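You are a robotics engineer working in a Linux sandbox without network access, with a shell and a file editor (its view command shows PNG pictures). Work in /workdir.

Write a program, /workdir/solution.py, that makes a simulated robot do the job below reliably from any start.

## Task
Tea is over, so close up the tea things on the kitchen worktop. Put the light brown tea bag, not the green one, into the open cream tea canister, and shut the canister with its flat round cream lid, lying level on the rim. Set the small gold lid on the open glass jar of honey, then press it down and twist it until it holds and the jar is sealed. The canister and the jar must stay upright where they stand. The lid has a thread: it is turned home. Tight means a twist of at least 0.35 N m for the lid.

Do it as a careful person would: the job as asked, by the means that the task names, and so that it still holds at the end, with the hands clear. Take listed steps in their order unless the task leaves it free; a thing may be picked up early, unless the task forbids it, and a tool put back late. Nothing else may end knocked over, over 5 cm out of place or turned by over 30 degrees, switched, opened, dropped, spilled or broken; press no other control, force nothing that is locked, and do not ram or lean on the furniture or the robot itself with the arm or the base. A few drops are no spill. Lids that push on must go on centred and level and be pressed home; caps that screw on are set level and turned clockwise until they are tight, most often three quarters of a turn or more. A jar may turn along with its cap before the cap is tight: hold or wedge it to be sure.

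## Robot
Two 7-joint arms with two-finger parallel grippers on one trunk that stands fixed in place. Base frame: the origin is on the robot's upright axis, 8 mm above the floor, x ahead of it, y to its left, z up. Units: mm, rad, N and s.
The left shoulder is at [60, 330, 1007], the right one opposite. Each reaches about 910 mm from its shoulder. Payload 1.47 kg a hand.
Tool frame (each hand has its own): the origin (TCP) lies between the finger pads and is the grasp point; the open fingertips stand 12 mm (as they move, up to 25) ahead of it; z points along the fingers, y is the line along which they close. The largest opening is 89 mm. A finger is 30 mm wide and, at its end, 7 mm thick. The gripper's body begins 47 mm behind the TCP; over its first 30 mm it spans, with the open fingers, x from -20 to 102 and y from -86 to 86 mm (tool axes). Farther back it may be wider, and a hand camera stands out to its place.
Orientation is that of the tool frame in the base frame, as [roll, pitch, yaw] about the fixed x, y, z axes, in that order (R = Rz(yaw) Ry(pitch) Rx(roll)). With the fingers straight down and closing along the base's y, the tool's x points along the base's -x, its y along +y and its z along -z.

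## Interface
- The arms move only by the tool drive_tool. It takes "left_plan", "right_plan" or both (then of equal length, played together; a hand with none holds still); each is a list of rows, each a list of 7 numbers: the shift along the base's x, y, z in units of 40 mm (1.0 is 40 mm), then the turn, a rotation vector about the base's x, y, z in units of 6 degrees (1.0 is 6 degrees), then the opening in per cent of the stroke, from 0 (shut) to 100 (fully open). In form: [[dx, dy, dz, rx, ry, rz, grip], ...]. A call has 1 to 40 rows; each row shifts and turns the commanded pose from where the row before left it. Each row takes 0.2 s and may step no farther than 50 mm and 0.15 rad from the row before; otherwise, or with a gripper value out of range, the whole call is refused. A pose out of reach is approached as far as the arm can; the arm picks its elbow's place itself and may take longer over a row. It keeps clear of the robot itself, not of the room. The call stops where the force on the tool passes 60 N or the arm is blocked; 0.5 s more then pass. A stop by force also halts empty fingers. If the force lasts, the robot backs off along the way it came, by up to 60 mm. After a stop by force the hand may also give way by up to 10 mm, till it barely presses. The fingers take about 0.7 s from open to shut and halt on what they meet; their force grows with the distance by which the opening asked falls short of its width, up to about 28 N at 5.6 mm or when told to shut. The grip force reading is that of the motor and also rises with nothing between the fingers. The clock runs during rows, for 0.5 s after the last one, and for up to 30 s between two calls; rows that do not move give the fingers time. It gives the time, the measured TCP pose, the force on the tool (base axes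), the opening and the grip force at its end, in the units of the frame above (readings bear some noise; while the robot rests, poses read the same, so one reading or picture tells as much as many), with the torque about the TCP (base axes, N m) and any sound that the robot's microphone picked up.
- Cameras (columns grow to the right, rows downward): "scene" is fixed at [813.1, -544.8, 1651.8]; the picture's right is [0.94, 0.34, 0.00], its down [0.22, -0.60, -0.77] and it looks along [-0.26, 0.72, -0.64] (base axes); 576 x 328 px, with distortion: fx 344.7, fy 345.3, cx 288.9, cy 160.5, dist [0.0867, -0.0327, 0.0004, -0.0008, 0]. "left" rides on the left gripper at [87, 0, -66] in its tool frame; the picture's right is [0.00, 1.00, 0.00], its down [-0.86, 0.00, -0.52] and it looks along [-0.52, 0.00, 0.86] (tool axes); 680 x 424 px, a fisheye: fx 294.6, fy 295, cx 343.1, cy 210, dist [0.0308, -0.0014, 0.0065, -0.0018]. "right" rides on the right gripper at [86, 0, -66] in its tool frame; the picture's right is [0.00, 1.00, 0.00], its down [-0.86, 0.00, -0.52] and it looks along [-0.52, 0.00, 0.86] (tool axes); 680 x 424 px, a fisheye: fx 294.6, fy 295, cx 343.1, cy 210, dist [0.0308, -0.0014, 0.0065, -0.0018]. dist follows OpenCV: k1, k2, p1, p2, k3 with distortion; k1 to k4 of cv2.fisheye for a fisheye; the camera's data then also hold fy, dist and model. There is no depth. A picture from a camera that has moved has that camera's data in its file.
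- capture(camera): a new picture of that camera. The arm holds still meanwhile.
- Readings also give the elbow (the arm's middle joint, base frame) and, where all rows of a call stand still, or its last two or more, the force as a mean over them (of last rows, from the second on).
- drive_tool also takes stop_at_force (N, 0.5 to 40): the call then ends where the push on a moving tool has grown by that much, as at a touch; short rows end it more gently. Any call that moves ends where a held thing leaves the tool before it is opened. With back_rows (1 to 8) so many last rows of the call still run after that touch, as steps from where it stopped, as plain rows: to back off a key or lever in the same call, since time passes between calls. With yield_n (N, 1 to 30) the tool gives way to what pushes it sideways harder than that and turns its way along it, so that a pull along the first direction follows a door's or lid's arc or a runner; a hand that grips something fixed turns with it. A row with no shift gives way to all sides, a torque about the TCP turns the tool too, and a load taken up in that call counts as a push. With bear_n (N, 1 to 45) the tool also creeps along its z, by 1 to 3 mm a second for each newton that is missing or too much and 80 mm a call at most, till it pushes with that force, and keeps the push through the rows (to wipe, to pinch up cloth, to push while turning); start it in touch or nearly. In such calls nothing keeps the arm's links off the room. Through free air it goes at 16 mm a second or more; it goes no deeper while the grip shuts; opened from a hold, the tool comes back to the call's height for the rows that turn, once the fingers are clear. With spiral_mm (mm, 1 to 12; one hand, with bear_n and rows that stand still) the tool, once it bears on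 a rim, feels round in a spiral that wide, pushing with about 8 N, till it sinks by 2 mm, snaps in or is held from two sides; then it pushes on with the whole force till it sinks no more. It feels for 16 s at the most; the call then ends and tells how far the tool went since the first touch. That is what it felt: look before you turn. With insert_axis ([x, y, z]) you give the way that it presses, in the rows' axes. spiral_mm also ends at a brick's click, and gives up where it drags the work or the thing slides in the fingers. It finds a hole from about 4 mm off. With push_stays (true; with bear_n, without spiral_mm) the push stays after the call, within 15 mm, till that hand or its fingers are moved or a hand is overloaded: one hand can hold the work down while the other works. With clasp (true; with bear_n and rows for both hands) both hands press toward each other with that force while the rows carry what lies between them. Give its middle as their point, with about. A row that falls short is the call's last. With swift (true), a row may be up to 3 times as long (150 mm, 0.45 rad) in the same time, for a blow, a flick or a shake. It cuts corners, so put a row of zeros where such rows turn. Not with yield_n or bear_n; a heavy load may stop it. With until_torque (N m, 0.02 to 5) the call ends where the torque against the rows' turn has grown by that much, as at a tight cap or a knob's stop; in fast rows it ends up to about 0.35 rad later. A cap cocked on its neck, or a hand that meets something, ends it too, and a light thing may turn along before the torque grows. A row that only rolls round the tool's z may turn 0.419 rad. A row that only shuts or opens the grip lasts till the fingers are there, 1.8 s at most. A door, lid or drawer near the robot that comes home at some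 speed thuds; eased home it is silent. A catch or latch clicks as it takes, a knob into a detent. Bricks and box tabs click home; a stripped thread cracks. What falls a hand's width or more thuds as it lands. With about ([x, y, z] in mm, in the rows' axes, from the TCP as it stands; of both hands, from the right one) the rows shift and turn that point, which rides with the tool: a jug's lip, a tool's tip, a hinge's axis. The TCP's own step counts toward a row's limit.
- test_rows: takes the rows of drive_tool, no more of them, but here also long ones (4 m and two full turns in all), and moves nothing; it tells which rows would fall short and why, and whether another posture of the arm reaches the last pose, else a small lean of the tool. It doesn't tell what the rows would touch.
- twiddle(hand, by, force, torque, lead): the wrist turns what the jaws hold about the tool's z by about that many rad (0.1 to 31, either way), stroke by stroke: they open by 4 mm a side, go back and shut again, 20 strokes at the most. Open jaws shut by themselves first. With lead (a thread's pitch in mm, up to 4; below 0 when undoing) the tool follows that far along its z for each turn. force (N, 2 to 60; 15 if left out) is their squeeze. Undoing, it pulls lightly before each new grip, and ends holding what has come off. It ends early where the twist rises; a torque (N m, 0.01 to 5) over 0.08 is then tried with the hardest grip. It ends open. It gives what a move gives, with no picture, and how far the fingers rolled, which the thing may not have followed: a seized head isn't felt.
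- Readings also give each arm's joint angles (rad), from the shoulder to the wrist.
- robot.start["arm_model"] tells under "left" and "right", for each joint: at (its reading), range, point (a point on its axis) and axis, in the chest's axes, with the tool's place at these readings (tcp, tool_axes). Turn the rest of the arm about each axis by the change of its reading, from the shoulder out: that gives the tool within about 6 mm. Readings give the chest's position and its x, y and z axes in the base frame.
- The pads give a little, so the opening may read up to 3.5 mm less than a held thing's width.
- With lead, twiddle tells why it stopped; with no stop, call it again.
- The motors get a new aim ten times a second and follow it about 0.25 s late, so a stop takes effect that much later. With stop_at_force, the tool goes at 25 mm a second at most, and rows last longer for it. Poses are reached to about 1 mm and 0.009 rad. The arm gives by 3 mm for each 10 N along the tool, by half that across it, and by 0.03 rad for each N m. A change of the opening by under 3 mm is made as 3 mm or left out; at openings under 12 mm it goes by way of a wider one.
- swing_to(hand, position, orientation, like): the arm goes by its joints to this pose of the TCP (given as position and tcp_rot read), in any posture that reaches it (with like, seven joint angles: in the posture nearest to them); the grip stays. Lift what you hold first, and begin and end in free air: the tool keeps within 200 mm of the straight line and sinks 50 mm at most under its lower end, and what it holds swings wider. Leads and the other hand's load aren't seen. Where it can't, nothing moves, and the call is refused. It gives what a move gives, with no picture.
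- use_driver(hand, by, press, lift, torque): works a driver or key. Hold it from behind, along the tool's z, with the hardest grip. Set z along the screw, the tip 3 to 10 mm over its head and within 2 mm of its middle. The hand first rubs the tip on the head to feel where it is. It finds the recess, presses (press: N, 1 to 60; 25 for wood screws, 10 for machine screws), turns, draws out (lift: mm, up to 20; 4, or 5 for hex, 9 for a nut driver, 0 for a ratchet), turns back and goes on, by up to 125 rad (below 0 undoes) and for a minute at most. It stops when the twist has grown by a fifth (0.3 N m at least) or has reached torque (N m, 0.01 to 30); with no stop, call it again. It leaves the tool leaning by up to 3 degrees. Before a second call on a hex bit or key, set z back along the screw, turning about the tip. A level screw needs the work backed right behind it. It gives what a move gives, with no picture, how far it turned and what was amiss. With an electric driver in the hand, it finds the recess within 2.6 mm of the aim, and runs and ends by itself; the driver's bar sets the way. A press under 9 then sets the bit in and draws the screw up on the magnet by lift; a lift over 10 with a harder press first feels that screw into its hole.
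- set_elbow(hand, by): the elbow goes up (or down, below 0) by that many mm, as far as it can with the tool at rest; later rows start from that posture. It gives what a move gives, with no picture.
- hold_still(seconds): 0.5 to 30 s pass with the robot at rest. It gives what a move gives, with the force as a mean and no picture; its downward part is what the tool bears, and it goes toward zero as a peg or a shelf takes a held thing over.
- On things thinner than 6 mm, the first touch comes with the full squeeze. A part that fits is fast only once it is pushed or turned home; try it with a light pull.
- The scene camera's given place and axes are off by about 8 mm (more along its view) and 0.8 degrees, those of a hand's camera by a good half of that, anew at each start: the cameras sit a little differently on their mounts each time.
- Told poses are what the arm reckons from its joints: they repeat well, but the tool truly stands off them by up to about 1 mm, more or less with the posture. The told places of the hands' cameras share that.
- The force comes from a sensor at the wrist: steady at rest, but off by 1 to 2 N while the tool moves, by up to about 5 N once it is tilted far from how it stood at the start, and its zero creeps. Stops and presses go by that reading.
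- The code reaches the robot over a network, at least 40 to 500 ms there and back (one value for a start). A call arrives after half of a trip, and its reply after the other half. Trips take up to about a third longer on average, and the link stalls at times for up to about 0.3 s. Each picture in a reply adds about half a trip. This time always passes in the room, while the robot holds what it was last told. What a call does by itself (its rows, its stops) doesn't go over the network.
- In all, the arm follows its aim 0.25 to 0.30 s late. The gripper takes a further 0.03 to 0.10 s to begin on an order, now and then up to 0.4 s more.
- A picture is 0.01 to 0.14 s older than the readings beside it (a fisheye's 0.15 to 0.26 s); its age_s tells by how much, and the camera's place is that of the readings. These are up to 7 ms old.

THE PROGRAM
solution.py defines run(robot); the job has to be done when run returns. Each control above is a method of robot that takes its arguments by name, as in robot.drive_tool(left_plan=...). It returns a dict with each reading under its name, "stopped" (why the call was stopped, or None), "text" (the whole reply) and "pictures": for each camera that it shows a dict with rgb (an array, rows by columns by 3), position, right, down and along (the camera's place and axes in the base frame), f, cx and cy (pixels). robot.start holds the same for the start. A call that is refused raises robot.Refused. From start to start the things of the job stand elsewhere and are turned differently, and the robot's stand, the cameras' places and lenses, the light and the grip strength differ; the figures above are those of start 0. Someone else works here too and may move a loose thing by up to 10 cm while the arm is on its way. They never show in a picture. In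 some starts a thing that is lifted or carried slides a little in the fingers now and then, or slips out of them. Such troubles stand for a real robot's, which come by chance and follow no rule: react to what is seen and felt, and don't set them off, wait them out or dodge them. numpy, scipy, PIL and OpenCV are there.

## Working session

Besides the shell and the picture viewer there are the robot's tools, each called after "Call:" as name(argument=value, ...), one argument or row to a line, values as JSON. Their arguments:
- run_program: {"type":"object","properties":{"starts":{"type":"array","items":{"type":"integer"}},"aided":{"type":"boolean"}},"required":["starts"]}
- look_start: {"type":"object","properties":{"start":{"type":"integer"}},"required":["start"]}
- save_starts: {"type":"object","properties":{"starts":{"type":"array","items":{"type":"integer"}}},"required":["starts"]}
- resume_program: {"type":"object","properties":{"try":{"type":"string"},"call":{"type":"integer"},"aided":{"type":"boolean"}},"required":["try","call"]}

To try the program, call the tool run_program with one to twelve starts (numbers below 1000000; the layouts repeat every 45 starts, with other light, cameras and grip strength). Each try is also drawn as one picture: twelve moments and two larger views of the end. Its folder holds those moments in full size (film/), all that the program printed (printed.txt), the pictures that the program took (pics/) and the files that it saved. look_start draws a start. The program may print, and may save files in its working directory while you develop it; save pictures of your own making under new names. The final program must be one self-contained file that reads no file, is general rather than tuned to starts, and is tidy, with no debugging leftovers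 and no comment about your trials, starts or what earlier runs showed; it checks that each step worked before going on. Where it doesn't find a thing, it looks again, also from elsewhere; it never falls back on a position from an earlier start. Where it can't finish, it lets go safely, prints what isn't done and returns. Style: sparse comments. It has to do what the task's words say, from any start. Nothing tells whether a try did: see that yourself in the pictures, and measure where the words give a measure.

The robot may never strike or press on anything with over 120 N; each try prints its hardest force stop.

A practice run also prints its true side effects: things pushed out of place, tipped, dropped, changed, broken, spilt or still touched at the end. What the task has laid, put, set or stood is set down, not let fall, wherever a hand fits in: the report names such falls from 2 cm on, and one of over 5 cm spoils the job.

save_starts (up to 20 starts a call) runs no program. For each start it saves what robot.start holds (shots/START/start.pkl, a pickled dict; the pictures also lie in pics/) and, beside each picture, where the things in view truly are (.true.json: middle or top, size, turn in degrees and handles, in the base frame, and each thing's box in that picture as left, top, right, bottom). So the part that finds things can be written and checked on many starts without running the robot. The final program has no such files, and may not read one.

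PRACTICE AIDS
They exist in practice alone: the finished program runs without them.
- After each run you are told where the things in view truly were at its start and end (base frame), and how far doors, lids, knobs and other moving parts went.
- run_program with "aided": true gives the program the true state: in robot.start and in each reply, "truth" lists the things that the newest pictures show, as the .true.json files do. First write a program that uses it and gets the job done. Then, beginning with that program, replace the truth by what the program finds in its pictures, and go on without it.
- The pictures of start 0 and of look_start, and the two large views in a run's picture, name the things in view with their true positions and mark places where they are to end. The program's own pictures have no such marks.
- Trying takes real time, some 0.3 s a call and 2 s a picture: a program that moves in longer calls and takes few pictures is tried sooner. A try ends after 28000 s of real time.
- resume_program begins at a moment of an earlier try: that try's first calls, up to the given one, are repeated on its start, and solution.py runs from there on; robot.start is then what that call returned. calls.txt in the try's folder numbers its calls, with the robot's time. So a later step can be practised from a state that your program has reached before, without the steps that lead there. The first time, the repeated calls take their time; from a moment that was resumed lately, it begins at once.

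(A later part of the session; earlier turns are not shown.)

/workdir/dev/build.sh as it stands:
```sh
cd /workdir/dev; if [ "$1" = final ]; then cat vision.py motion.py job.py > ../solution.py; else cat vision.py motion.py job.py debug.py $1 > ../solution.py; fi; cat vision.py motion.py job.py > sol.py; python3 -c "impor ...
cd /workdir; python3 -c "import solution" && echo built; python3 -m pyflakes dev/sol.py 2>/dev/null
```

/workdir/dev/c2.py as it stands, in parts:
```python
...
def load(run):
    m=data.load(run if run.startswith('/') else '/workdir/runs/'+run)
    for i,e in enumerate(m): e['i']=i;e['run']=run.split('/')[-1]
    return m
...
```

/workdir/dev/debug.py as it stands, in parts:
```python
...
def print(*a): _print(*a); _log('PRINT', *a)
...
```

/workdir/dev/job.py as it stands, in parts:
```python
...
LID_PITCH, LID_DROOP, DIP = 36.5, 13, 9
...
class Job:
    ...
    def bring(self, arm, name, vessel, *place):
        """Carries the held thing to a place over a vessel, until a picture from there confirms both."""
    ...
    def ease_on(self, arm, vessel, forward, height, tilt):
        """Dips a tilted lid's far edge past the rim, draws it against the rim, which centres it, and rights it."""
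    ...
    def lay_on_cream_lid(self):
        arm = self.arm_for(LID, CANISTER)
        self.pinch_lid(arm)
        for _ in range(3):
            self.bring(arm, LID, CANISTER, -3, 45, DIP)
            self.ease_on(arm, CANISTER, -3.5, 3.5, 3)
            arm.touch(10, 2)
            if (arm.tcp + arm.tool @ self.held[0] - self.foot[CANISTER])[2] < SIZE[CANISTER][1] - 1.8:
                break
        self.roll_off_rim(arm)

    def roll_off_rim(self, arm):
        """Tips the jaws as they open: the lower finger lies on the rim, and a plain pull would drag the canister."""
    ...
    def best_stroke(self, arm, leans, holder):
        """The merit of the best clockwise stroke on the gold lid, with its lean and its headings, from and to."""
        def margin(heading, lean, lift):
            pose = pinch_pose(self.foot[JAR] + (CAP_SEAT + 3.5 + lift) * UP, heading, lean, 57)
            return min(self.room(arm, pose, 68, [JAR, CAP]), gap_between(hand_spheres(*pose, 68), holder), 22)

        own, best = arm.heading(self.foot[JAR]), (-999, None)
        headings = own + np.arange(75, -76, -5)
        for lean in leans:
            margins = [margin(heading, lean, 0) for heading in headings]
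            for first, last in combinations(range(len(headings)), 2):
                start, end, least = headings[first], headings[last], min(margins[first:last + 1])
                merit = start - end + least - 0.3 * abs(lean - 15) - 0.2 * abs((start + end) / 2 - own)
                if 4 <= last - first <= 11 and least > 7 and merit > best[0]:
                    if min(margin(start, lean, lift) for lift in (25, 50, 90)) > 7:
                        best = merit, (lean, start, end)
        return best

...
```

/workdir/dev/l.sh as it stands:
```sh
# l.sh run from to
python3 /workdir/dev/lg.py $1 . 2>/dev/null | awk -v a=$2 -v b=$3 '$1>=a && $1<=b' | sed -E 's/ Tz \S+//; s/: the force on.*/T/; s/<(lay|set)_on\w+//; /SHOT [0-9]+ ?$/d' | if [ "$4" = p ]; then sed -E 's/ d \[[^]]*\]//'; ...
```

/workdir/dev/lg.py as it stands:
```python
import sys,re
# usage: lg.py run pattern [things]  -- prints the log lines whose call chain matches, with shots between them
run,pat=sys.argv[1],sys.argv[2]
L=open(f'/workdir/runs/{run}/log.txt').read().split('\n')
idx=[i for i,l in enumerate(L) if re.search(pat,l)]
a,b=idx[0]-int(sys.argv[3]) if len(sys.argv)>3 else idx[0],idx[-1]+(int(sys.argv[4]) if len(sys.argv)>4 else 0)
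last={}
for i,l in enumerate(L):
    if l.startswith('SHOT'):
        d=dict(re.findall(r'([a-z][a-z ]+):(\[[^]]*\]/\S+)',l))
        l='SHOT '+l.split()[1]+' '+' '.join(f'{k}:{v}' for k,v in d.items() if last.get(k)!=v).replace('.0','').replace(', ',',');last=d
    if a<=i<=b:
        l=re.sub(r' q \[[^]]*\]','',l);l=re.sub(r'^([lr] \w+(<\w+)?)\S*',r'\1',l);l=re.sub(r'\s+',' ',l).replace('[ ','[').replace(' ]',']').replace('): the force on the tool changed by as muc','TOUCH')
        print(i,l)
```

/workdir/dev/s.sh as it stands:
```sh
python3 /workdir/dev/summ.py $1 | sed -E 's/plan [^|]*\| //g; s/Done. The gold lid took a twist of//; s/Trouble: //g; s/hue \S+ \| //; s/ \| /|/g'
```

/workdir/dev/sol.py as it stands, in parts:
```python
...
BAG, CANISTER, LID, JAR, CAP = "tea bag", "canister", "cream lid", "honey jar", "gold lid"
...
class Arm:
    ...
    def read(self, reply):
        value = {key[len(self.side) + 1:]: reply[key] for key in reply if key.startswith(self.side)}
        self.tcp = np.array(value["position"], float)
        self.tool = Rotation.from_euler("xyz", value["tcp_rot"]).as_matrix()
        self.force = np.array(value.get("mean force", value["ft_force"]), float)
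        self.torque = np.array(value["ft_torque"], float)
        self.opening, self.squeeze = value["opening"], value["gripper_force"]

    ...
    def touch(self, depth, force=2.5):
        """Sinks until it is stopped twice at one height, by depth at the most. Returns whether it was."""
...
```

```bash
cd /workdir/dev && cat vision.py
```

```text
"""Closes up the tea things: tea bag into the canister, cream lid on, gold lid screwed onto the honey jar.

Lengths are in mm and angles in degrees. A thing's foot is the middle of its underside.
"""
from contextlib import suppress
from itertools import combinations, product

import cv2
import numpy as np
from scipy.spatial.distance import cdist
from scipy.spatial.transform import Rotation

UP = np.array([0.0, 0.0, 1.0])
FLAT = np.array([1.0, 1.0, 0.0])
ZERO = np.zeros(3)


class Trouble(Exception):
    """A step did not work."""


def unit(v):
    return v / np.linalg.norm(v, axis=-1, keepdims=True)


def apart(a, b):
    return np.linalg.norm((a - b) * FLAT, axis=-1)


def spin(degrees, axis=UP):
    return Rotation.from_rotvec(degrees * np.asarray(axis, float), degrees=True).as_matrix()


def ahead(heading):
    return spin(heading)[:, 0]


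def fingertip(opening):
    """How far the fingertips stand ahead of the TCP."""
    return np.sqrt(55 ** 2 - (opening / 2 - 9) ** 2) - 30.44


BAG, CANISTER, LID, JAR, CAP = "tea bag", "canister", "cream lid", "honey jar", "gold lid"
SIZE = {BAG: (32, 7), CANISTER: (50, 135), LID: (50, 26), JAR: (34, 113), CAP: (29, 15)}  # radius, height
RING = np.array([ahead(a) for a in range(0, 360, 5)])
SIDES = np.repeat(RING[::18], 15, axis=0)
SQUARE = 22.3 * SIDES + np.tile(np.linspace(-19, 19, 15), 4)[:, None] * np.cross(UP, SIDES)

# Outline, its outward normals, its height over the foot, and 1 if brighter inside, -1 if darker, 0 if either.
EDGES = {
    BAG: [(SQUARE, SIDES, 5, 0)],
    CANISTER: [(48.3 * RING, RING, 135, 1), (45.5 * RING, RING, 135, -1)],
    LID: [(49.5 * RING, RING, 21, 1)],
    JAR: [(29.2 * RING, RING, 96.5, 1), (24.7 * RING, RING, 96.5, -1)],
    CAP: [(28.6 * RING, RING, 15, 1)],
}
CORNERS = {LID: [(46, 26), (49.7, 22), (49.8, 11.3)], CAP: [(27, 15), (28.7, 13), (29, 0)]}  # radius, height
LEAST_SCORE = {BAG: 0.45, CANISTER: 0.36, LID: 0.55, JAR: 0.33, CAP: 0.55}
LEAST_SHARE = {BAG: 0.7, CANISTER: 0.36, LID: 0.55, JAR: 0.42, CAP: 0.62}

# Silhouette edges of a finger, from the middle of its pad's front edge.
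FINGER_EDGES = [
    ((16, 2.5, -1.4), (16, 5.9, -1.4)),
    ((16, 6.86, -2), (16, 6.86, -11)),
    ((-12, 0, -0.24), (11, 0, -0.24)),
    ((-14.5, 0, -28), (-14.5, 0, -2)),
    ((8.1, 13.75, -12), (8.1, 13.75, -29)),
]


# ---------------------------------------------------------------- seeing

class View:
    """A hand camera's picture. mount corrects the camera's told pose: a shift and a turn in its own axes."""

    def __init__(self, picture, tcp, tool, opening, mount=None):
        self.lens, self.tcp, self.tool, self.opening = picture, tcp, tool, opening
        self.rgb = cv2.GaussianBlur(np.float32(picture["rgb"]), (0, 0), 0.6)
        self.eye = np.array(picture["position"], float)
        self.axes = np.array([picture[k] for k in ("right", "down", "along")], float).T
        self.free = np.zeros(self.rgb.shape[:2], np.float32)
        cv2.circle(self.free[3:-50], (int(picture["cx"]), int(picture["cy"])), int(1.1 * picture["f"]), 1, -1)
        if mount is not None:
            self.eye, self.axes = self.eye + self.axes @ mount[:3], self.axes @ spin(1, mount[3:])
            self.hide_fingers()
        room = np.log(self.rgb[::4, ::4][self.free[::4, ::4] > 0] + 30)
        warmth = room[:, 0] - room[:, 2]
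        self.wood = np.median(room[warmth >= np.percentile(warmth, 80)], axis=0)

    def hide_fingers(self):
        plate, knuckle = [(-1, 1), (8, 1), (15, -12), (15, -40), (-1, -40)], [(5, -36), (45, -55), (45, -70), (-10, -70)]
        for side, part in product((1, -1), (plate, knuckle)):
            corners = [(x, side * (self.opening / 2 + y), fingertip(self.opening) + z)
                       for x in (-16, 16) for y, z in part]
            pixels = self.project(self.tcp + corners @ self.tool.T)
            cv2.fillConvexPoly(self.free, cv2.convexHull(np.int32(pixels)), 0)

    def project(self, points):
        q = (points - self.eye) @ self.axes
        r = np.hypot(q[..., 0], q[..., 1]) + 1e-9
        t = np.minimum(np.arctan2(r, q[..., 2]), 1.5)
        s = t * np.polyval([*self.lens["dist"][3::-1], 1], t * t) / r
        return q[..., :2] * s[..., None] * (self.lens["f"], self.lens["fy"]) + (self.lens["cx"], self.lens["cy"])

    def sample(self, pixels):
        """The colours at a 2D array of pixels, and which of them show the room."""
        pixels = np.float32(pixels)
        return (cv2.remap(self.rgb, pixels, None, cv2.INTER_LINEAR),
                cv2.remap(self.free, pixels, None, cv2.INTER_NEAREST))

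    def rectify(self, grid):
        rgb, free = self.sample(self.project(grid))
        return np.log(rgb + 30), free

    def tint(self, centre, reach):
        """A patch's log colour against the worktop's wood, its unevenness and the share of it in view."""
        image, free = self.rectify(plane(centre, reach, reach / 6))
        patch = image[free == free.max()]
        return np.median(patch, axis=0) - self.wood, patch[:, 1].std(), free.mean()


def plane(centre, reach, cell):
    steps = np.arange(-reach, reach + 0.1, cell)
    return centre + np.stack(np.meshgrid(steps, steps, 0), -1)[:, :, 0]


def fit(views, trace, start, spread, reaches=(5, 3, 2)):
    """Fits the numbers from which trace(numbers, view) gives edges (points, tangents, signs) to the pictures.

    Returns them with each picture's share of edge points that lie on an edge.
    """
    numbers = np.array(start, float)
    for reach in reaches:
        marks = [nearest_edges(view, *trace(numbers, view), reach) for view in views]

        def misses(x):
            return np.array([((view.project(trace(x, view)[0]) - goals) * normals).sum(1)
                             for view, (goals, normals, _, _) in zip(views, marks)])

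        strength, seen = (np.array([mark[i] for mark in marks]) for i in (2, 3))
        for _ in range(4):
            miss = misses(numbers)
            trust = strength / np.hypot(1, 4 * miss / reach)
            slopes = [((misses(numbers + d) - miss) * trust).ravel() / 1e-3 for d in 1e-3 * np.eye(len(numbers))]
            numbers -= np.linalg.lstsq(np.vstack([np.transpose(slopes), np.diag(1 / np.array(spread))]),
                                       np.r_[(miss * trust).ravel(), (numbers - start) / spread], rcond=None)[0]
    return numbers, (strength * (np.abs(misses(numbers)) < 1.3)).sum(1) / np.maximum(seen.sum(1), 24)


def nearest_edges(view, points, tangents, signs, reach):
    """For each edge point: the picture's edge across from it, the normal, that edge's strength, whether in view."""
    offsets = np.arange(-reach - 1, reach + 1.01, 0.1)
    pixels = view.project(points)
    normals = unit(view.project(points + 0.1 * tangents) - pixels + 1e-9)[:, ::-1] * (-1, 1)
    rgb, free = view.sample(pixels[:, None] + normals[:, None] * offsets[:, None])
    drop = -np.gradient(cv2.GaussianBlur(rgb, (31, 1), 5), 0.1, axis=1)
    edge = np.where(signs[:, None], signs[:, None] * drop[..., 1], np.sqrt((drop ** 2).mean(2))).clip(0)
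    edge *= (edge >= np.roll(edge, 1, 1)) & (edge > np.roll(edge, -1, 1)) & (np.abs(offsets) <= reach)
    best = (edge * np.exp(-(offsets / reach) ** 2)).argmax(1)
    seen = free.min(1)
    return pixels + normals * offsets[best, None], normals, seen * (edge[range(len(best)), best] / 4).clip(0, 1), seen


def calibrate(shots):
    """Finds how the camera sits on its mount from the outlines of the fingers."""
    views = [View(*shot) for shot in shots]
    tcp = np.mean([(v.tcp - v.eye) @ v.axes for v in views], axis=0)
    tool = np.mean([v.axes.T @ v.tool for v in views], axis=0)
    finger = np.vstack([np.linspace(a, b, 9) for a, b in FINGER_EDGES])
    along = np.repeat([unit(np.subtract(a, b)) for a, b in FINGER_EDGES], 9, axis=0)

    def trace(mount, view):
        points = finger + (0, view.opening / 2, fingertip(view.opening))
        points, tangents = np.vstack([points, points * (1, -1, 1)]), np.vstack([along, along * (-1, 1, -1)])
        to_room = spin(1, mount[3:]) @ view.axes.T
        return view.eye + (tcp + points @ tool.T - mount[:3]) @ to_room, tangents @ tool.T @ to_room, -np.ones(90)

    shifts, contrast = np.array(list(product(range(-12, 13), range(-12, 13), range(-24, 25, 2))), float), 0
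    for view in views:
        points, tangents, signs = trace(np.zeros(6), view)
        normals = nearest_edges(view, points, tangents, signs, 1)[1]
        pixels = view.project(points - (shifts @ view.axes.T)[:, None])
        outside, inside = (view.sample(pixels + d * normals)[0].sum(2) + 30 for d in (2, -2))
        contrast += np.log(outside / inside).clip(-0.7, 0.7).mean(1)
    mount, shares = fit(views, trace, [*shifts[contrast.argmax()], 0, 0, 0], [9, 9, 9, 0.7, 0.7, 0.7], (4, 2, 1.5))
    if shares.mean() < 0.5:
        raise Trouble("a hand camera does not show its fingers")
    return mount


def worktop_height(pairs):
    """The height of the plane on which pairs of pictures agree best."""
    def agreement(height):
        total = 0
        for pair in pairs:
            grid = plane(pair[0].eye * FLAT + (150, 0, height), 330, 3)
            (a, free_a), (b, free_b) = (view.rectify(grid) for view in pair)
            a, b = (np.tanh(30 * (cv2.GaussianBlur(i, (0, 0), 1) - cv2.GaussianBlur(i, (0, 0), 3))) for i in (a, b))
            total += ((a * b).sum(2) * free_a * free_b).sum()
        return total

    rough = max(range(760, 1060, 8), key=agreement)
    return max(range(rough - 6, rough + 7, 2), key=agreement)


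def edge_field(view, grid):
    """Edge directions on a plane, as complex numbers with and without the sense of the edge, and what is in view."""
    image, free = view.rectify(grid)
    image = cv2.GaussianBlur(image, (0, 0), 0.7)
    slope = (cv2.Sobel(image, -1, 1, 0) + 1j * cv2.Sobel(image, -1, 0, 1)) / 8
    signed, unsigned = slope[..., 1], (slope ** 2).mean(2)
    return free * signed / (np.abs(signed) + 0.015), free * unsigned / (np.abs(unsigned) + 0.015 ** 2), free


def along_outline(field, outline, weights):
    """For each cell, the weighted mean of a field over an outline (in cells) around it."""
    half = int(np.abs(outline).max()) + 2
    kernel = np.zeros((2 * half + 1,) * 2, np.complex64)
    np.add.at(kernel, tuple(np.rint(outline[:, 1::-1]).astype(int).T + half), weights / len(outline))
    return sum(cv2.filter2D(np.float32(part(field)), -1, part(kernel).copy(), borderType=cv2.BORDER_CONSTANT)
               for part in (np.real, np.imag))


def candidates(views, name, centre, reach, cell=2.0):
    """Yields the likeliest places (score, foot, yaw) of a thing that stands at the centre's height."""
    grid = plane(centre, reach + SIZE[name][0], cell)
    yaws = np.arange(0, 90, 7.5) if name == BAG else [0]
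    total, weight = np.zeros((2, len(yaws), *grid.shape[:2]))
    for view, (outline, normals, height, sign) in product(views, EDGES[name]):
        signed, unsigned, free = edge_field(view, grid + height * UP)
        steep = unit(view.eye - grid)[..., 2] ** 4
        for i, yaw in enumerate(yaws):
            cells, outward = outline @ spin(yaw).T / cell, normals @ spin(yaw).T @ (1, 1j, 0)
            score, seen = along_outline(unsigned, cells, outward ** 2), along_outline(free, cells, 1)
            if sign:
                score = (score + along_outline(signed, cells, -sign * outward)) / 2
            total[i] += steep * seen * score
            weight[i] += steep * seen * np.maximum(seen, 0.8) + 0.02 / len(views)
    scores = total / weight
    for _ in range(12):
        i, row, column = np.unravel_index(scores.argmax(), scores.shape)
        if scores[i, row, column] < LEAST_SCORE[name]:
            return
        yield scores[i, row, column], grid[row, column], yaws[i]
        scores[:, apart(grid, grid[row, column]) < 15] = -1


def lid_edges(name, foot, axes, eye):
    """The outline of a lid's chamfered disc as seen from eye."""
    local, (radius, height) = (eye - foot) @ axes, CORNERS[name][1]
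    corner = np.digitize(np.degrees(np.arctan2(RING @ local - radius, local[2] - height)), (-45, 0))
    radius, height = np.array(CORNERS[name])[corner].T
    return foot + (radius[:, None] * RING + height[:, None] * UP) @ axes.T, np.cross(UP, RING) @ axes.T


def edges(name, foot, axes, view):
    if name in CORNERS:  # the gold lid mirrors the hand, so it may be darker than what lies around it
        return *lid_edges(name, foot, axes, view.eye), np.full(len(RING), int(name == LID))
    parts = [(foot + (outline + height * UP) @ axes.T, np.cross(UP, normals) @ axes.T, np.full(len(outline), sign))
             for outline, normals, height, sign in EDGES[name]]
    return [np.concatenate(p) for p in zip(*parts)]


def refine(views, name, foot, yaw, play=3.0):
    """Foot, yaw and edge shares of an upright thing; play is how freely its height may change."""
    x, shares = fit(views, lambda x, view: edges(name, x[:3], spin(x[3]), view),
                    [*foot, yaw], [10, 10, play, 10 if name == BAG else 0.01])
    return x[:3], x[3], shares


def colour_fits(view, name, foot):
    height, reach = {BAG: (6, 12), CANISTER: (134, 26), LID: (26, 26), JAR: (58, 15), CAP: (15, 15)}[name]
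    (red, green, blue), uneven, seen = view.tint(foot + height * UP, reach)
    return seen > 0.7 and {BAG: green > 0.15 and blue - green > 0.15 and 0.008 < uneven < 0.06,
                           CANISTER: green > -0.45 and blue - green > 0,
                           LID: green > 0.25 and blue - green > 0.15 and uneven < 0.06,
                           JAR: green < 0.1 and red - green > -0.22,
                           CAP: green > 0.08 and blue - green < 0.6 and uneven < 0.12}[name]


def stands_out(view, foot, yaw):
    """Whether a square differs from its surroundings on most of its sides."""
    (inside, outside), _ = view.rectify(foot + 5 * UP + np.array([SQUARE - 4 * SIDES, SQUARE + 4 * SIDES]) @ spin(yaw).T)
    return np.percentile(np.linalg.norm(inside - outside, axis=1), 30) > 0.08


def detect(views, name, centre, reach):
    """All that has a thing's shape and colour near centre: (quality, foot, yaw), the best first."""
    found = []
    for score, foot, yaw in candidates(views, name, centre, reach):
        top = foot + SIZE[name][1] * UP
        steep = sorted(views, key=lambda view: -unit(view.eye - foot)[2] * view.tint(top, 20)[2])[:3]
        if any(colour_fits(view, name, foot) for view in steep[:2]):
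            foot, yaw, shares = refine(steep, name, foot, yaw, 3 if len(steep) > 1 else 0.3)
            if shares.max() > LEAST_SHARE[name] and (name != BAG or stands_out(steep[shares.argmax()], foot, yaw)):
                found.append((score * shares.max(), foot, yaw))
    return sorted(found, key=lambda item: -item[0])


def fit_tilted(views, name, foot, axes, about, spread):
    """Foot, axes and edge share of a thing that may have shifted and tilted (in its own axes) about a point."""
    def pose(x):
        turn = spin(1, axes[:, :2] @ x[3:])
        return about + turn @ (foot - about) + axes @ x[:3], turn @ axes

    x, shares = fit(views, lambda x, view: edges(name, *pose(x), view), np.zeros(5), spread, (8, 5, 3, 2))
    return *pose(x), shares.mean()


def floor_hue(view, foot):
    """How red and dark the inside of the canister is, place by place."""
    grid = plane(foot + 6 * UP, 44, 1)
    hue = view.rectify(grid)[0] @ np.float32([1, -1.3, 0])
    return cv2.GaussianBlur(hue, (0, 0), 2.5)[apart(grid, foot) < 38.9]
```

```bash
cd /workdir/dev && sed -n 258,300p job.py; cat t_plan.py; cat x1.py | head -40; cat x3.py; cat summ.py
```

```text
            guess = about + shift + turn @ (foot - about)
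            fits.append(fit_tilted([view], name, guess, turn @ axes, about + shift, spread))
        foot, axes, share = max(fits, key=lambda f: f[2] - 0.006 * np.linalg.norm(f[0] - foot))
        if share > 0.5:
            self.held = (foot - arm.tcp) @ arm.tool, arm.tool.T @ axes

    def over(self, arm, vessel, forward, height, tilt):
        """The pose that has the held thing's foot at this place from a vessel's mouth, its far side tilted down."""
        heading = arm.heading(self.foot[vessel])
        tool = spin(heading) @ spin(tilt, (0, 1, 0)) @ self.held[1].T
        return self.foot[vessel] + spin(heading) @ (forward, 0, SIZE[vessel][1] + height) - tool @ self.held[0], tool

    def bring(self, arm, name, vessel, *place):
        """Carries the held thing to a place over a vessel, until a picture from there confirms both."""
        found_again = False
        for _ in range(5):
            arm.travel(*self.over(arm, vessel, *place), self.crossing, step=18, rate=5)
            view, seen_at = arm.look(), self.foot[vessel]
            self.check_hold(arm, name, view)
            if not (self.still_there(vessel, view) or found_again):
                found_again = apart(self.find(arm, vessel, arm.tool), seen_at) < 3
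            elif np.linalg.norm(self.over(arm, vessel, *place)[0] - arm.tcp) < 6:
                return
        raise Trouble(f"cannot get the {name} over the {vessel}")

    def ease_on(self, arm, vessel, forward, height, tilt):
        """Dips a tilted lid's far edge past the rim, draws it against the rim, which centres it, and rights it."""
        arm.move(*self.over(arm, vessel, forward, 22, DIP), step=15, rate=4)
        arm.move(*self.over(arm, vessel, forward, 11, DIP), exact=True, step=6)
        arm.touch(11 - height, 3)
        axes = spin(arm.heading(self.foot[vessel]))
        arm.drive(axes @ (-1.5 * forward, 0, 0), step=1)
        far_edge = arm.tcp + arm.tool @ self.held[0] + axes @ (SIZE[vessel][0] - 6, 0, 0)
        arm.drive(turn=(tilt - DIP) * axes[:, 1], about=far_edge, rate=0.7, stop_at_force=3)

    def is_on(self, name, vessel, height):
        """Whether a lid is seen on its vessel; both may have been moved."""
        seat = self.foot[vessel] + height * UP
        views = self.views_of(self.arm_for(vessel), seat)
        if not any(self.note(views, name, seat, reach) for reach in (24, 130)):
            return False
        if apart(self.foot[name], seat) > 24:
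            self.foot[vessel] = self.foot[name] * FLAT + self.foot[vessel] * UP
from sol import *
import pickle,json,glob,time
np.set_printoptions(precision=0,suppress=True)
class R:Refused=Exception
for k in range(45):
    T={}
    for f in glob.glob(f'../shots/{k}/pics/*.true.json'):
        d=json.load(open(f));d=d if isinstance(d,list) else d.get('things',d)
        for t in d:T[t['name']]=t
    R.start=pickle.load(open(f'../shots/{k}/start.pkl','rb'));j=Job(R)
    for n,m in (JAR,'clover honey jar'),(CANISTER,'tea canister'):j.foot[n]=np.array(T[m]['centre'][:2]+T[m]['foot_top_z'][:1])
    j.foot[LID]=j.foot[CANISTER]+127*UP;j.level=j.foot[JAR][2];a=min(j.arms,key=lambda a:apart(a.shoulder,j.foot[JAR]));o=j.arms[a is j.arms[0]];t=time.time();p=j.plan_hold(a,o);J=j.foot[JAR]
    print(k,a.side[0],'%.0f %.0f'%(apart(J,a.shoulder),apart(J,o.shoulder)),p and (round(apart(p[0],J)),round(p[0][2]-J[2]),round(np.degrees(np.arctan2(p[1][1,2],p[1][0,2]))-o.heading(J)),np.array(p[2])-[0,a.heading(J),a.heading(J)]),end=' | ')

def _run(robot):
    job = Job(robot); arm = job.arms[0]; arm.mount = np.zeros(6); tool0 = arm.tool; way, across, _ = facing(tool0).T
    tip = lambda: arm.tcp - flange_pose(ZERO, arm.tool, arm.opening)[0]
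    def say(k): arm.shot(); out.append('%s o%.1f r%.1f h%.1f t%d |' % (k, arm.opening, (_true(LID) - tip()) @ way, tip()[2] - foot[2], _T[_N[LID]]['tilt']))
    for pitch, op in ((0, 24.5), (0, 24.5), (2, 25.5), (2, 25.5), (0, 23.5)):
        tool = spin(pitch, across) @ tool0; out = [pitch, op]
        arm.jaws(29); arm.shot(); foot = _true(LID)
        tcp = flange_pose(foot - 59 * way + 5.8 * UP, tool, 29)[0]
        arm.move(tcp + 4 * UP, tool, exact=True); arm.touch(8.5, 2); arm.drive(11 * way, step=3); say('in')
        low = tip(); arm.jaws(op); arm.drive((low - tip()) * UP); arm.drive(7 * way, step=1); say('push'); p = arm.tcp
        arm.jaws(0); say('j')
        if arm.opening > 10:
            arm.move(p + 30 * UP + 9 * way, step=2); arm.move(arm.tcp + 25 * UP); say('up')
            arm.move(arm.tcp - 25 * way); arm.move(p - 16 * way + 6 * UP, step=2)
        print(*out); arm.jaws(29); arm.drive(-20 * way + 2 * UP, step=5)

def _run(robot):
    job = Job(robot)
    job.find_things()
    print(job.accomplish(job.set_on_gold_lid, job.gold_lid_is_on) and job.accomplish(job.tighten_gold_lid, job.jar_is_sealed), job.twist)
    job.let_go()
import sys,re,glob,numpy as np
# one line per event for every start of a run
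for r in sorted(glob.glob(f'/workdir/runs/{sys.argv[1]}_start*'),key=lambda s:int(s.split('start')[1])):
    L=open(r+'/log.txt').read().split('\n');out=[];first={};cur={};prev={}
    def P(n): return np.array(eval(cur[n].split('/')[0]))
    def A(n,k=1): return float(cur[n].split('/')[k])
    f=lambda v:'('+','.join('%.0f'%x for x in v)+')'
    for i,l in enumerate(L):
        try:
            if l.startswith('SHOT'):
                cur=dict(re.findall(r'([a-z][a-z ]+):(\[[^]]*\]/\S+)',l))
                for n in cur: first.setdefault(n,(P(n),A(n)))
            elif l.startswith('CALL look_into') and 'False' not in l: out.append('hue '+l.split()[-1])
            elif l.startswith('CALL cream_lid_is_on'): out.append('lid '+l.split()[-1][0]);out[-1]+=f" rel{f(P('cream lid')-P('canister'))}t{A('cream lid',2):.0f} can{f((P('canister')-first['canister'][0])[:2])}"
            elif l.startswith('CALL gold_lid_is_on'): out.append('cap '+l.split()[-1][0]);out[-1]+=f" rel{f(P('gold lid')-P('honey jar'))}t{A('gold lid',2):.0f} y{(A('gold lid')-A('honey jar'))%360:.0f} jar{f((P('honey jar')-first['honey jar'][0])[:2])}{(A('honey jar')-first['honey jar'][1]+180)%360-180:.0f}"
            elif l.startswith('CALL feel'): out.append(re.sub(r'\s+',' ',l[14:]))
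            elif l.startswith('CALL plan'): out.append('plan '+re.sub(r'array|\s','',l[15:]))
            elif l.startswith('CALL make_stroke'):
                w=l.split()[2]
                if out[-1].startswith('s') and abs(int(out[-1].split(':')[1]))<12: out.pop()
                out.append('s'+w)
            elif l.startswith('CALL wring'): out.append('w'+l.split()[2])
            elif l.startswith('PRINT'): out.append(f'[{i}]'+l[6:70])
            elif re.match(r'(STILL|NOTE) .* False',l) and not (out and l[0]=='N' and 'N!' in out[-1]): out.append(f'[{i}]'+l[0]+'!'+l.split(' False')[0].split()[-1])
            elif l.startswith('HELD'):
                e=np.array(l.split('err')[1].strip(' []').split(),float);s=float(l.split('share')[1].split()[0]);t=l.split('tilt')[1].split()[:2]
                if np.abs(e).max()>2.2 or s<.6 or abs(abs(float(t[0]))-float(t[1]))>2: out.append(f'[{i}]H {l[5:13]} s{s} t{t[0]}/{t[1]} e{f(e)}')
        except (KeyError,ValueError): pass
    try: out.append(f"END lid{f(P('cream lid')-P('canister'))}t{A('cream lid',2):.0f} can{f((P('canister')-first['canister'][0])[:2])}")
    except KeyError: pass
    print(r.split('start')[1]+':',' | '.join(out))
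```

```bash
cd /workdir/dev && cp job.py job_v40.py && python3 - <<'E'
s=open('job.py').read()
old=s[s.index("        for _ in range(3):\n            self.bring(arm, LID"):s.index("        self.roll_off_rim(arm)\n")]
new="""        self.bring(arm, LID, CANISTER, -3, 45, DIP)
        self.ease_on(arm, CANISTER, -3.5, 3.5, 3)
        arm.touch(10, 2)
"""
s=s.replace(old,new)
s=s.replace("for lift in (25, 50, 90)","for lift in (25, 50, 90, 135)")
open('job.py','w').write(s)
E
sh build.sh && python3 t_plan.py; sed -n 298,320p job.py; sh s.sh 040
```

```text
built
            return False
        if apart(self.foot[name], seat) > 24:
            self.foot[vessel] = self.foot[name] * FLAT + self.foot[vessel] * UP
            seat = self.foot[vessel] + height * UP
            return self.note(self.views_of(self.arm_for(vessel), seat), name, seat, 24)
        return True

    def fingertips_on(self, arm, point):
        heading, lean = arm.heading(point), self.least_lean(arm, point + 30 * ahead(arm.heading(point)), 25)
        return pinch_pose(point + 2 * ahead(heading), heading, lean, 0)

    def push_down(self, arm, tcp, tool, force=0):
        """Touches or presses with shut fingers at a pose. Returns how far above it they first touched."""
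        arm.move(tcp + 16 * UP, tool)
        free = arm.force
        if not arm.touch(26, 3):
            raise Trouble("the fingers found no lid")
        height = arm.tcp[2] - tcp[2]
        if force:
            arm.drive(rest=19, bear_n=force, insert_axis=[0, 0, -1])
            arm.unload(free)
        arm.move(tcp + 16 * UP, tool)
        return height
92: lid T rel(1,0,78)t4 can(2,-1)|[-0.1 -0.2 -0.1]|cap T rel(0,0,56)t0 y91 jar(-2,0)1|s269:55|cap T rel(0,0,53)t0 y182 jar(0,0)0|[0.2 0. 0.1]|[321] 0.55 N m.|END lid(0,0,73)t0 can(5,-1)
96: [71]S!lid|lid T rel(1,-1,76)t5 can(1,-24)|[0.6 0.4 0.4]|cap T rel(0,0,55)t0 y47 jar(-3,-3)2|[216]the right arm does not reach|cap T rel(0,0,55)t0 y47 jar(-3,-3)2|[237]the right arm does not reach|cap T rel(0,0,55)t0 y47 jar(-3,-3)2|[258]the right arm does not reach|cap T rel(0,0,55)t0 y47 jar(-3,-3)2|[279]the right arm does not reach|cap T rel(0,0,55)t0 y47 jar(-3,-3)2|[290]Not done: screw the gold lid tight|END lid(0,0,72)t0 can(2,-26)
98: [83]the cream lid slipped out of the fingers|[89]N!lid|lid F rel(-106,117,-54)t0 can(0,0)|[127]H cream li s0.96 t25.9/26 e(2,-2,1)|[128]S!canister|[133]N!canister|[149]cannot find the canister|[163]N!lid|lid T rel(0,0,74)t2 can(8,126)|[ 0.2 0.1 -0. ]|[226]H gold lid s1.0 t0.1/3 e(1,-1,-0)|[232]H gold lid s1.0 t0.0/5 e(1,-2,-1)|[243]the gold lid does not go over the jar's neck|[258]N!lid|cap F rel(-2,-114,-49)t0 y93 jar(-2,1)0|[278]S!lid|[292]S!lid|cap T rel(0,0,56)t0 y107 jar(-4,1)-2|s271:77|cap T rel(0,0,53)t0 y197 jar(-5,1)-3|[-0.3 -0.4 -0.8]|[448] 0.77 N m.|END lid(0,0,73)t0 can(11,126)
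109: [31]S!bag|[96]H cream li s0.94 t15.0/15 e(0,-2,0)|lid T rel(-1,0,77)t3 can(5,0)|[0.3 0.3 0.5]|cap T rel(0,0,55)t0 y68 jar(0,-1)-1|s260:69|cap T rel(0,0,52)t0 y158 jar(0,1)3|[1.1 1. 1.2]|[332] 0.69 N m.|END lid(0,0,72)t0 can(9,0)
118: [72]S!lid|[95]the cream lid slipped out of the fingers|[101]N!lid|lid F rel(-169,78,-54)t0 can(3,-1)|[124]H cream li s0.77 t17.6/18 e(2,-3,-1)|[128]S!canister|lid T rel(1,0,78)t4 can(4,4)|[-0.5 -0.2 -0.3]|[216]H gold lid s0.91 t0.1/3 e(0,-2,-0)|cap T rel(0,0,56)t0 y15 jar(-2,1)2|s262:58|cap T rel(0,0,53)t0 y105 jar(-1,2)3|[-1. -0.8 -1. ]|[373] 0.58 N m.|END lid(0,0,73)t0 can(6,3)
121: lid T rel(2,0,77)t4 can(2,0)|[0.8 0.6 0.8]|cap T rel(0,0,56)t0 y116 jar(-2,-1)0|s270:59|cap T rel(0,0,53)t0 y206 jar(-2,-3)-3|[-0.8 -0.9 -1. ]|[398] 0.59 N m.|END lid(1,0,73)t0 can(6,0)
124: [31]S!bag|[91]the jaws missed the cream lid|[98]N!lid|lid F rel(-81,116,-54)t0 can(1,0)|[120]the jaws missed the cream lid|[127]N!lid|lid F rel(-49,114,-54)t0 can(0,0)|lid T rel(1,0,78)t3 can(3,1)|[-0. 0.1 0.1]|cap T rel(0,0,56)t0 y49 jar(-2,-2)1|s272:65|cap T rel(0,0,53)t0 y140 jar(-4,-1)0|[-0.1 -0.1 -0.1]|[397] 0.65 N m.|END lid(1,0,73)t0 can(6,1)
134: [36]S!bag|[113]S!canister|lid T rel(2,-1,76)t4 can(10,-2)|[0.7 0.5 0.4]|[188]S!lid|[202]S!lid|[212]H gold lid s0.8 t-0.0/0 e(1,-1,-3)|cap T rel(0,0,55)t0 y89 jar(-4,1)-10|s220:-12|s267:69|cap T rel(0,0,52)t0 y180 jar(-4,2)-11|[-0.4 -0.3 -0.3]|[356] 0.69 N m.|END lid(0,0,72)t0 can(14,-3)
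```

```bash
cd /workdir/dev && python3 t_plan.py; echo; sh l.sh 040_start96 85 125 p
```

```text
0 r 732 771 (10, 66, -30, array([65., 60.,  5.])) | 1 r 525 1040 None | 2 l 707 728 (10, 66, 40, array([ 65., -25., -70.])) | 3 r 651 703 (10, 66, -20, array([55., 75., 20.])) | 4 r 688 857 (10, 66, -30, array([65., 65., 10.])) | 5 r 714 877 (10, 66, -30, array([65., 65., 10.])) | 6 r 619 786 (10, 46, 10, array([ 15., -20., -70.])) | 7 l 678 724 (10, 66, 40, array([ 65., -20., -75.])) | 8 r 760 814 (10, 66, -40, array([65., 55.,  0.])) | 9 r 729 771 (10, 66, -30, array([65., 60.,  5.])) | 10 r 696 800 (10, 66, -20, array([65., 70., 15.])) | 11 r 638 793 (10, 66, -30, array([55., 70., 15.])) | 12 r 729 806 (10, 66, -30, array([65., 60.,  5.])) | 13 r 714 751 (10, 66, -40, array([55., 60.,  5.])) | 14 r 708 778 (10, 66, -30, array([65., 60.,  5.])) | 15 r 721 857 (10, 66, -30, array([65., 65., 10.])) | 16 r 563 780 (10, 46, 10, array([  5., -20., -75.])) | 17 r 624 750 (10, 66, -10, array([65., 75., 20.])) | 18 r 633 856 (10, 46, 10, array([ 15., -15., -65.])) | 19 r 547 733 (10, 46, 10, array([  5., -20., -75.])) | 20 r 544 735 (10, 46, 10, array([  5., -20., -75.])) | 21 r 773 848 (10, 66, -20, array([65., 50.,  5.])) | 22 r 691 813 (10, 66, -20, array([65., 70., 15.])) | 23 r 826 858 (10, 66, -40, array([75., 45.,  0.])) | 24 r 804 868 (10, 66, -40, array([ 65.,  45., -10.])) | 25 r 623 738 (10, 66, -10, array([65., 75., 20.])) | 26 r 505 758 (10, 46, 10, array([  5., -20., -75.])) | 27 r 605 865 (10, 46, 0, array([ 15., -25., -75.])) | 28 r 540 813 (10, 46, 10, array([  5., -15., -70.])) | 29 r 678 850 (10, 66, -20, array([65., 75., 20.])) | 30 r 733 895 (10, 66, -30, array([65., 60.,  5.])) | 31 r 869 940 (34, 66, -10, array([75., 30.,  5.])) | 32 r 661 750 (10, 66, -10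, array([65., 75., 20.])) | 33 r 824 916 (14, 66, -20, array([75., 45., 20.])) | 34 r 758 875 (10, 66, -30, array([65., 55.,  0.])) | 35 r 697 902 (10, 66, -20, array([65., 70., 15.])) | 36 r 703 707 (10, 66, -20, array([65., 65., 10.])) | 37 r 551 1088 None | 38 r 627 734 (10, 66, -10, array([65., 75., 20.])) | 39 r 629 799 (10, 66, -30, array([55., 70., 15.])) | 40 r 803 834 (10, 66, -40, array([ 65.,  45., -10.])) | 41 r 677 805 (10, 66, -20, array([65., 70., 15.])) | 42 l 686 732 (10, 66, 40, array([ 75., -15., -70.])) | 43 r 623 771 (10, 46, 10, array([ 15., -20., -70.])) | 44 r 770 791 (10, 66, -40, array([65., 50., -5.])) | 
85 STILL cream lid True ['0.88', '0.98', '0.94'] err [-0. -0.2 -1.]
86 l touch<pinch_lid p [533.9 296.7 952.3] F [-0.3 1.2 3.3] op 28.3 G 0.1 
87 l move<pinch_lid p [533.7 296.7 955.1] F [-0.5 1.1 2.6] op 28.3 G 0.0 
88 l pinch_lid p [553.8 295.6 955.2] F [-0.8 1.1 2.6] op 28.3 G 0.8 
89 l jaws<pinch_lid p [553.8 295.3 956.6] F [-0.4 1.5 4.] op 23.6 G 28.3 
90 l move<pinch_lid p [563.1 295.4 985.5] F [-0.3 1.2 1.7] op 19.2 G 28.0 
91 l move<pinch_lid p [563.3 295.2 1134.1] F [-0.5 0.9 1.8] op 19.2 G 27.7 
92 SHOT 22 tea bag:[773,160,932]/-14/0 canister:[773,160,992]/4/0 cream lid:[618,292,1104]/5/19
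93 HELD cream lid [-0.1 -4.4 68.5] from [0.5 0.5 68.1] share 0.91 tilt 19.3 19 err [2. -0.9 -1.8]
94 l move<travel p [711.7 175.6 1136.2] F [-0.3 1.9 1.9] op 19.2 G 27.9 
95 SHOT 23 cream lid:[770,162,1117]/-5/9
96 HELD cream lid [-0.7 -4.1 68.] from [-0.1 -4.4 68.5] share 0.85 tilt 9.1 9 err [1.3 -0.6 -1.8]
97 STILL canister True ['0.93', '0.93', '0.75'] err [-0.4 0.3 -1.5]
98 l move<ease_on p [712. 175.5 1114.3] F [0. 2. 2.7] op 19.2 G 27.5 
99 l move<ease_on p [711.5 175. 1101.9] F [0.1 2. 2.5] op 19.2 G 27.6 
100 l move<ease_on p [711.3 175.3 1103.1] F [0.1 2.1 1.8] op 19.2 G 27.6 
101 l touch<ease_on p [712.2 175.7 1095.6] F [0.4 2.1 2.2] op 19.2 G 27.8 
102 l ease_on p [717.3 174.9 1096.8] F [-0.3 2.2 2.] op 19.2 G 27.9 
103 l ease_on p [713.9 149.8 1083.7] F [-0.7 1.4 11.2] op 19.9 G 28.1 T
104 l touch p [714. 149.7 1084.2] F [0. 1.8 1.8] op 19.6 G 27.4 T
105 l touch p [715.2 151.1 1084.2] F [-0.3 2.7 1.7] op 19.6 G 27.7 T
106 l move<roll_off_rim p [717.5 150.1 1087.4] F [-0.7 1.8 2.7] op 23.6 G 0.1 
107 l move<roll_off_rim p [720. 150.3 1089.1] F [-0.6 1.8 3.9] op 27.6 G 0.1 
108 l move<roll_off_rim p [723.3 148.7 1091.] F [-0.3 1.1 3.8] op 31.2 G 0.1 
109 l move<roll_off_rim p [727.2 147.2 1093.3] F [-0.9 1.2 1.4] op 35.5 G 0.0 
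110 l move<roll_off_rim p [730.4 146.6 1094.2] F [-0.6 1. 1.7] op 39.5 G 0.1 
111 l move<roll_off_rim p [733.9 146.5 1094.1] F [-0.4 1. 1.4] op 43.5 G 0.1 
112 l roll_off_rim p [710.1 153.6 1093.4] F [-0.6 1.1 1.9] op 43.5 G 0.1 
113 l move<travel p [710. 153.8 1134.1] F [-0.7 1. 1.4] op 88.7 G 0.1 
114 l move<travel p [712.8 101.6 1134.4] F [-0.5 1. 1.9] op 88.7 G 0.1 
115 SHOT 24 tea bag:[773,135,932]/-16/0 canister:[773,136,992]/2/0 cream lid:[774,135,1068]/-6/5
116 l move<travel p [728.7 171.3 1133.3] F [-0.6 0.9 1.4] op 88.7 G 0.1 
118 NOTE cream lid True [773.7 135. 1053.6] err [-0.3 -0. -1.4]
119 l move<travel p [712. 79.2 1135.1] F [-0.5 0.9 1.5] op 88.7 G 0.1 
121 l move<travel p [730.4 146.8 1133.3] F [-0.5 1.2 1.4] op 88.7 G 0.1 
123 NOTE cream lid True [773.7 135.2 1053.4] err [-0.3 0.2 -1.6]
124 CALL cream_lid_is_on True
125 l jaws<press_cream_lid p [730.4 146.6 1133.3] F [-0.5 1.1 1.4] op 0.0 G 23.0 
```

```bash
cd /workdir/dev && sed -n '95,108p' ../runs/040_start96/log.txt | cut -c1-230; cat lg.py; grep -n "" ../runs/040_start96/calls.txt | sed -n '84,92p' | cut -c1-400; python3 - <<'E'
import pickle
s=pickle.load(open('/workdir/shots/0/start.pkl','rb'))
print(s['arm_model'])
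E
```

```text
l move<travel<bring<lay_on_cream_lid<guarded<accom p [ 711.7  175.6 1136.2] d [ 148.4 -119.6    2.1] F [-0.3  1.9  1.9] Tz -0.21 op 19.2 G 27.9 q [-0.4  0.1  0.6  1.9 -0.9 -0.   2.3] 
SHOT 23 tea bag:[773.0, 160.0, 932.0]/-14.0/0 canister:[773.0, 160.0, 992.0]/4.0/0 cream lid:[770.0, 162.0, 1117.0]/-5.0/9 honey jar:[660.0, -177.0, 981.0]/-32.0/0 gold lid:[724.0, -285.0, 932.0]/4.0/0
HELD cream lid [-0.7 -4.1 68. ] from [-0.1 -4.4 68.5] share 0.85 tilt 9.1 9 err [ 1.3 -0.6 -1.8]
STILL canister True ['0.93', '0.93', '0.75'] err [-0.4  0.3 -1.5]
l move<ease_on<lay_on_cream_lid<guarded<accomplish p [ 712.   175.5 1114.3] d [  0.3  -0.1 -21.9] F [0.  2.  2.7] Tz -0.21 op 19.2 G 27.5 q [-0.2  0.2  0.3  1.9 -1.2 -0.1  2.6] 
l move<ease_on<lay_on_cream_lid<guarded<accomplish p [ 711.5  175.  1101.9] d [ -0.5  -0.5 -12.4] F [0.1 2.  2.5] Tz -0.22 op 19.2 G 27.6 q [-0.   0.2  0.1  1.9 -1.4 -0.1  2.9] 
l move<ease_on<lay_on_cream_lid<guarded<accomplish p [ 711.3  175.3 1103.1] d [-0.2  0.3  1.2] F [0.1 2.1 1.8] Tz -0.23 op 19.2 G 27.6 q [-0.   0.2  0.1  1.9 -1.4 -0.1  2.9] 
l touch<ease_on<lay_on_cream_lid<guarded<accomplis p [ 712.2  175.7 1095.6] d [ 0.9  0.4 -7.5] F [0.4 2.1 2.2] Tz -0.24 op 19.2 G 27.8 q [ 0.   0.2  0.   1.8 -1.5 -0.1  3. ] 
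l ease_on<lay_on_cream_lid<guarded<accomplish<run< p [ 717.3  174.9 1096.8] d [ 5.1 -0.8  1.2] F [-0.3  2.2  2. ] Tz -0.24 op 19.2 G 27.9 q [ 0.1  0.2 -0.   1.8 -1.5 -0.1  3. ] 
l ease_on<lay_on_cream_lid<guarded<accomplish<run< p [ 713.9  149.8 1083.7] d [ -3.4 -25.1 -13.1] F [-0.7  1.4 11.2] Tz -0.30 op 19.9 G 28.1 q [ 0.5  0.3 -0.5  1.8 -1.3 -0.3  2.9] : the force on the tool changed by as much
l touch<lay_on_cream_lid<guarded<accomplish<run<ru p [ 714.   149.7 1084.2] d [ 0.1 -0.1  0.5] F [0.  1.8 1.8] Tz -0.26 op 19.6 G 27.4 q [ 0.5  0.3 -0.5  1.9 -1.3 -0.3  2.9] : the force on the tool changed by as much
l touch<lay_on_cream_lid<guarded<accomplish<run<ru p [ 715.2  151.1 1084.2] d [1.2 1.4 0. ] F [-0.3  2.7  1.7] Tz -0.24 op 19.6 G 27.7 q [ 0.5  0.3 -0.4  1.9 -1.2 -0.3  2.8] : the force on the tool changed by as much
l move<roll_off_rim<lay_on_cream_lid<guarded<accom p [ 717.5  150.1 1087.4] d [ 2.3 -1.   3.2] F [-0.7  1.8  2.7] Tz -0.18 op 23.6 G 0.1 q [-0.4  0.2  0.6  1.9 -0.8 -0.   2.2] 
l move<roll_off_rim<lay_on_cream_lid<guarded<accom p [ 720.   150.3 1089.1] d [2.5 0.2 1.7] F [-0.6  1.8  3.9] Tz -0.13 op 27.6 G 0.1 q [-0.5  0.3  0.8  1.9 -0.6  0.1  2.1] 
import sys,re
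# usage: lg.py run pattern [things]  -- prints the log lines whose call chain matches, with shots between them
run,pat=sys.argv[1],sys.argv[2]
L=open(f'/workdir/runs/{run}/log.txt').read().split('\n')
idx=[i for i,l in enumerate(L) if re.search(pat,l)]
a,b=idx[0]-int(sys.argv[3]) if len(sys.argv)>3 else idx[0],idx[-1]+(int(sys.argv[4]) if len(sys.argv)>4 else 0)
last={}
for i,l in enumerate(L):
    if l.startswith('SHOT'):
        d=dict(re.findall(r'([a-z][a-z ]+):(\[[^]]*\]/\S+)',l))
        l='SHOT '+l.split()[1]+' '+' '.join(f'{k}:{v}' for k,v in d.items() if last.get(k)!=v).replace('.0','').replace(', ',',');last=d
    if a<=i<=b:
        l=re.sub(r' q \[[^]]*\]','',l);l=re.sub(r'^([lr] \w+(<\w+)?)\S*',r'\1',l);l=re.sub(r'\s+',' ',l).replace('[ ','[').replace(' ]',']').replace('): the force on the tool changed by as muc','TOUCH')
        print(i,l)
84:84 131.2 s drive_tool
85:85 133.0 s drive_tool
86:86 135.0 s drive_tool
87:87 137.1 s drive_tool
88:88 138.4 s drive_tool
89:89 139.7 s drive_tool
90:90 141.1 s drive_tool
91:91 142.3 s drive_tool
92:92 144.4 s drive_tool
{'left': {'at': [0.96552, -0.44, -0.17907, 1.43379, -0.08866, 2.13977, -2.38482], 'range': [[-3.05433, 3.05433], [-2.02458, 2.05949], [-3.05433, 3.05433], [-0.05236, 3.15905], [-3.05433, 3.05433], [-1.65806, 3.10669], [-3.05433, 3.05433]], 'point': [[60.0, 330.0, 0.0], [60.0, 330.0, 0.0], [-11.0, 432.6, 265.1], [23.3, 399.5, 287.1], [208.0, 235.5, 536.6], [208.0, 235.5, 536.6], [263.3, 183.3, 439.6]], 'axis': [[0.0, 0.0, -1.0], [0.8223, 0.569, 0.0], [0.2424, -0.3503, -0.9047], [0.7174, 0.6925, -0.0759], [-0.6139, 0.577, -0.5387], [0.6855, 0.7281, -0.0013], [0.0009, 0.001, 1.0]], 'slides': [False, False, False, False, False, False, False], 'tcp': [263.1, 183.1, 289.8], 'tool_axes': [[-1.0, -0.0016, 0.0009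], [-0.0016, 1.0, -0.001], [-0.0009, -0.001, -1.0]]}, 'right': {'at': [0.66305, -0.1131, -0.02304, 1.38143, -0.00384, 1.87396, -2.50141], 'range': [[-3.05433, 3.05433], [-2.02458, 2.05949], [-3.05433, 3.05433], [-0.05236, 3.15905], [-3.05433, 3.05433], [-1.65806, 3.10669], [-3.05433, 3.05433]], 'point': [[60.0, -330.0, 0.0], [60.0, -330.0, 0.0], [33.9, -350.4, 291.1], [75.8, -319.2, 297.1], [319.8, -138.1, 473.0], [319.8, -138.1, 473.0], [380.8, -92.8, 376.0]], 'axis': [[0.0, 0.0, 1.0], [-0.6156, 0.7881, 0.0], [-0.089, -0.0695, 0.9936], [-0.5974, 0.802, 0.0026], [0.766, 0.5696, 0.2978], [-0.5965, 0.8026, -0.001], [0.0, -0.0012, -1.0]], 'slides': [False, False, False, False, False, False, False], 'tcp': [380.8, -93.0, 226.2], 'tool_axes': [[-1.0, 0.0012, 0.0], [0.0012, 1.0, -0.0012], [0.0, -0.0012, -1.0]]}}
```

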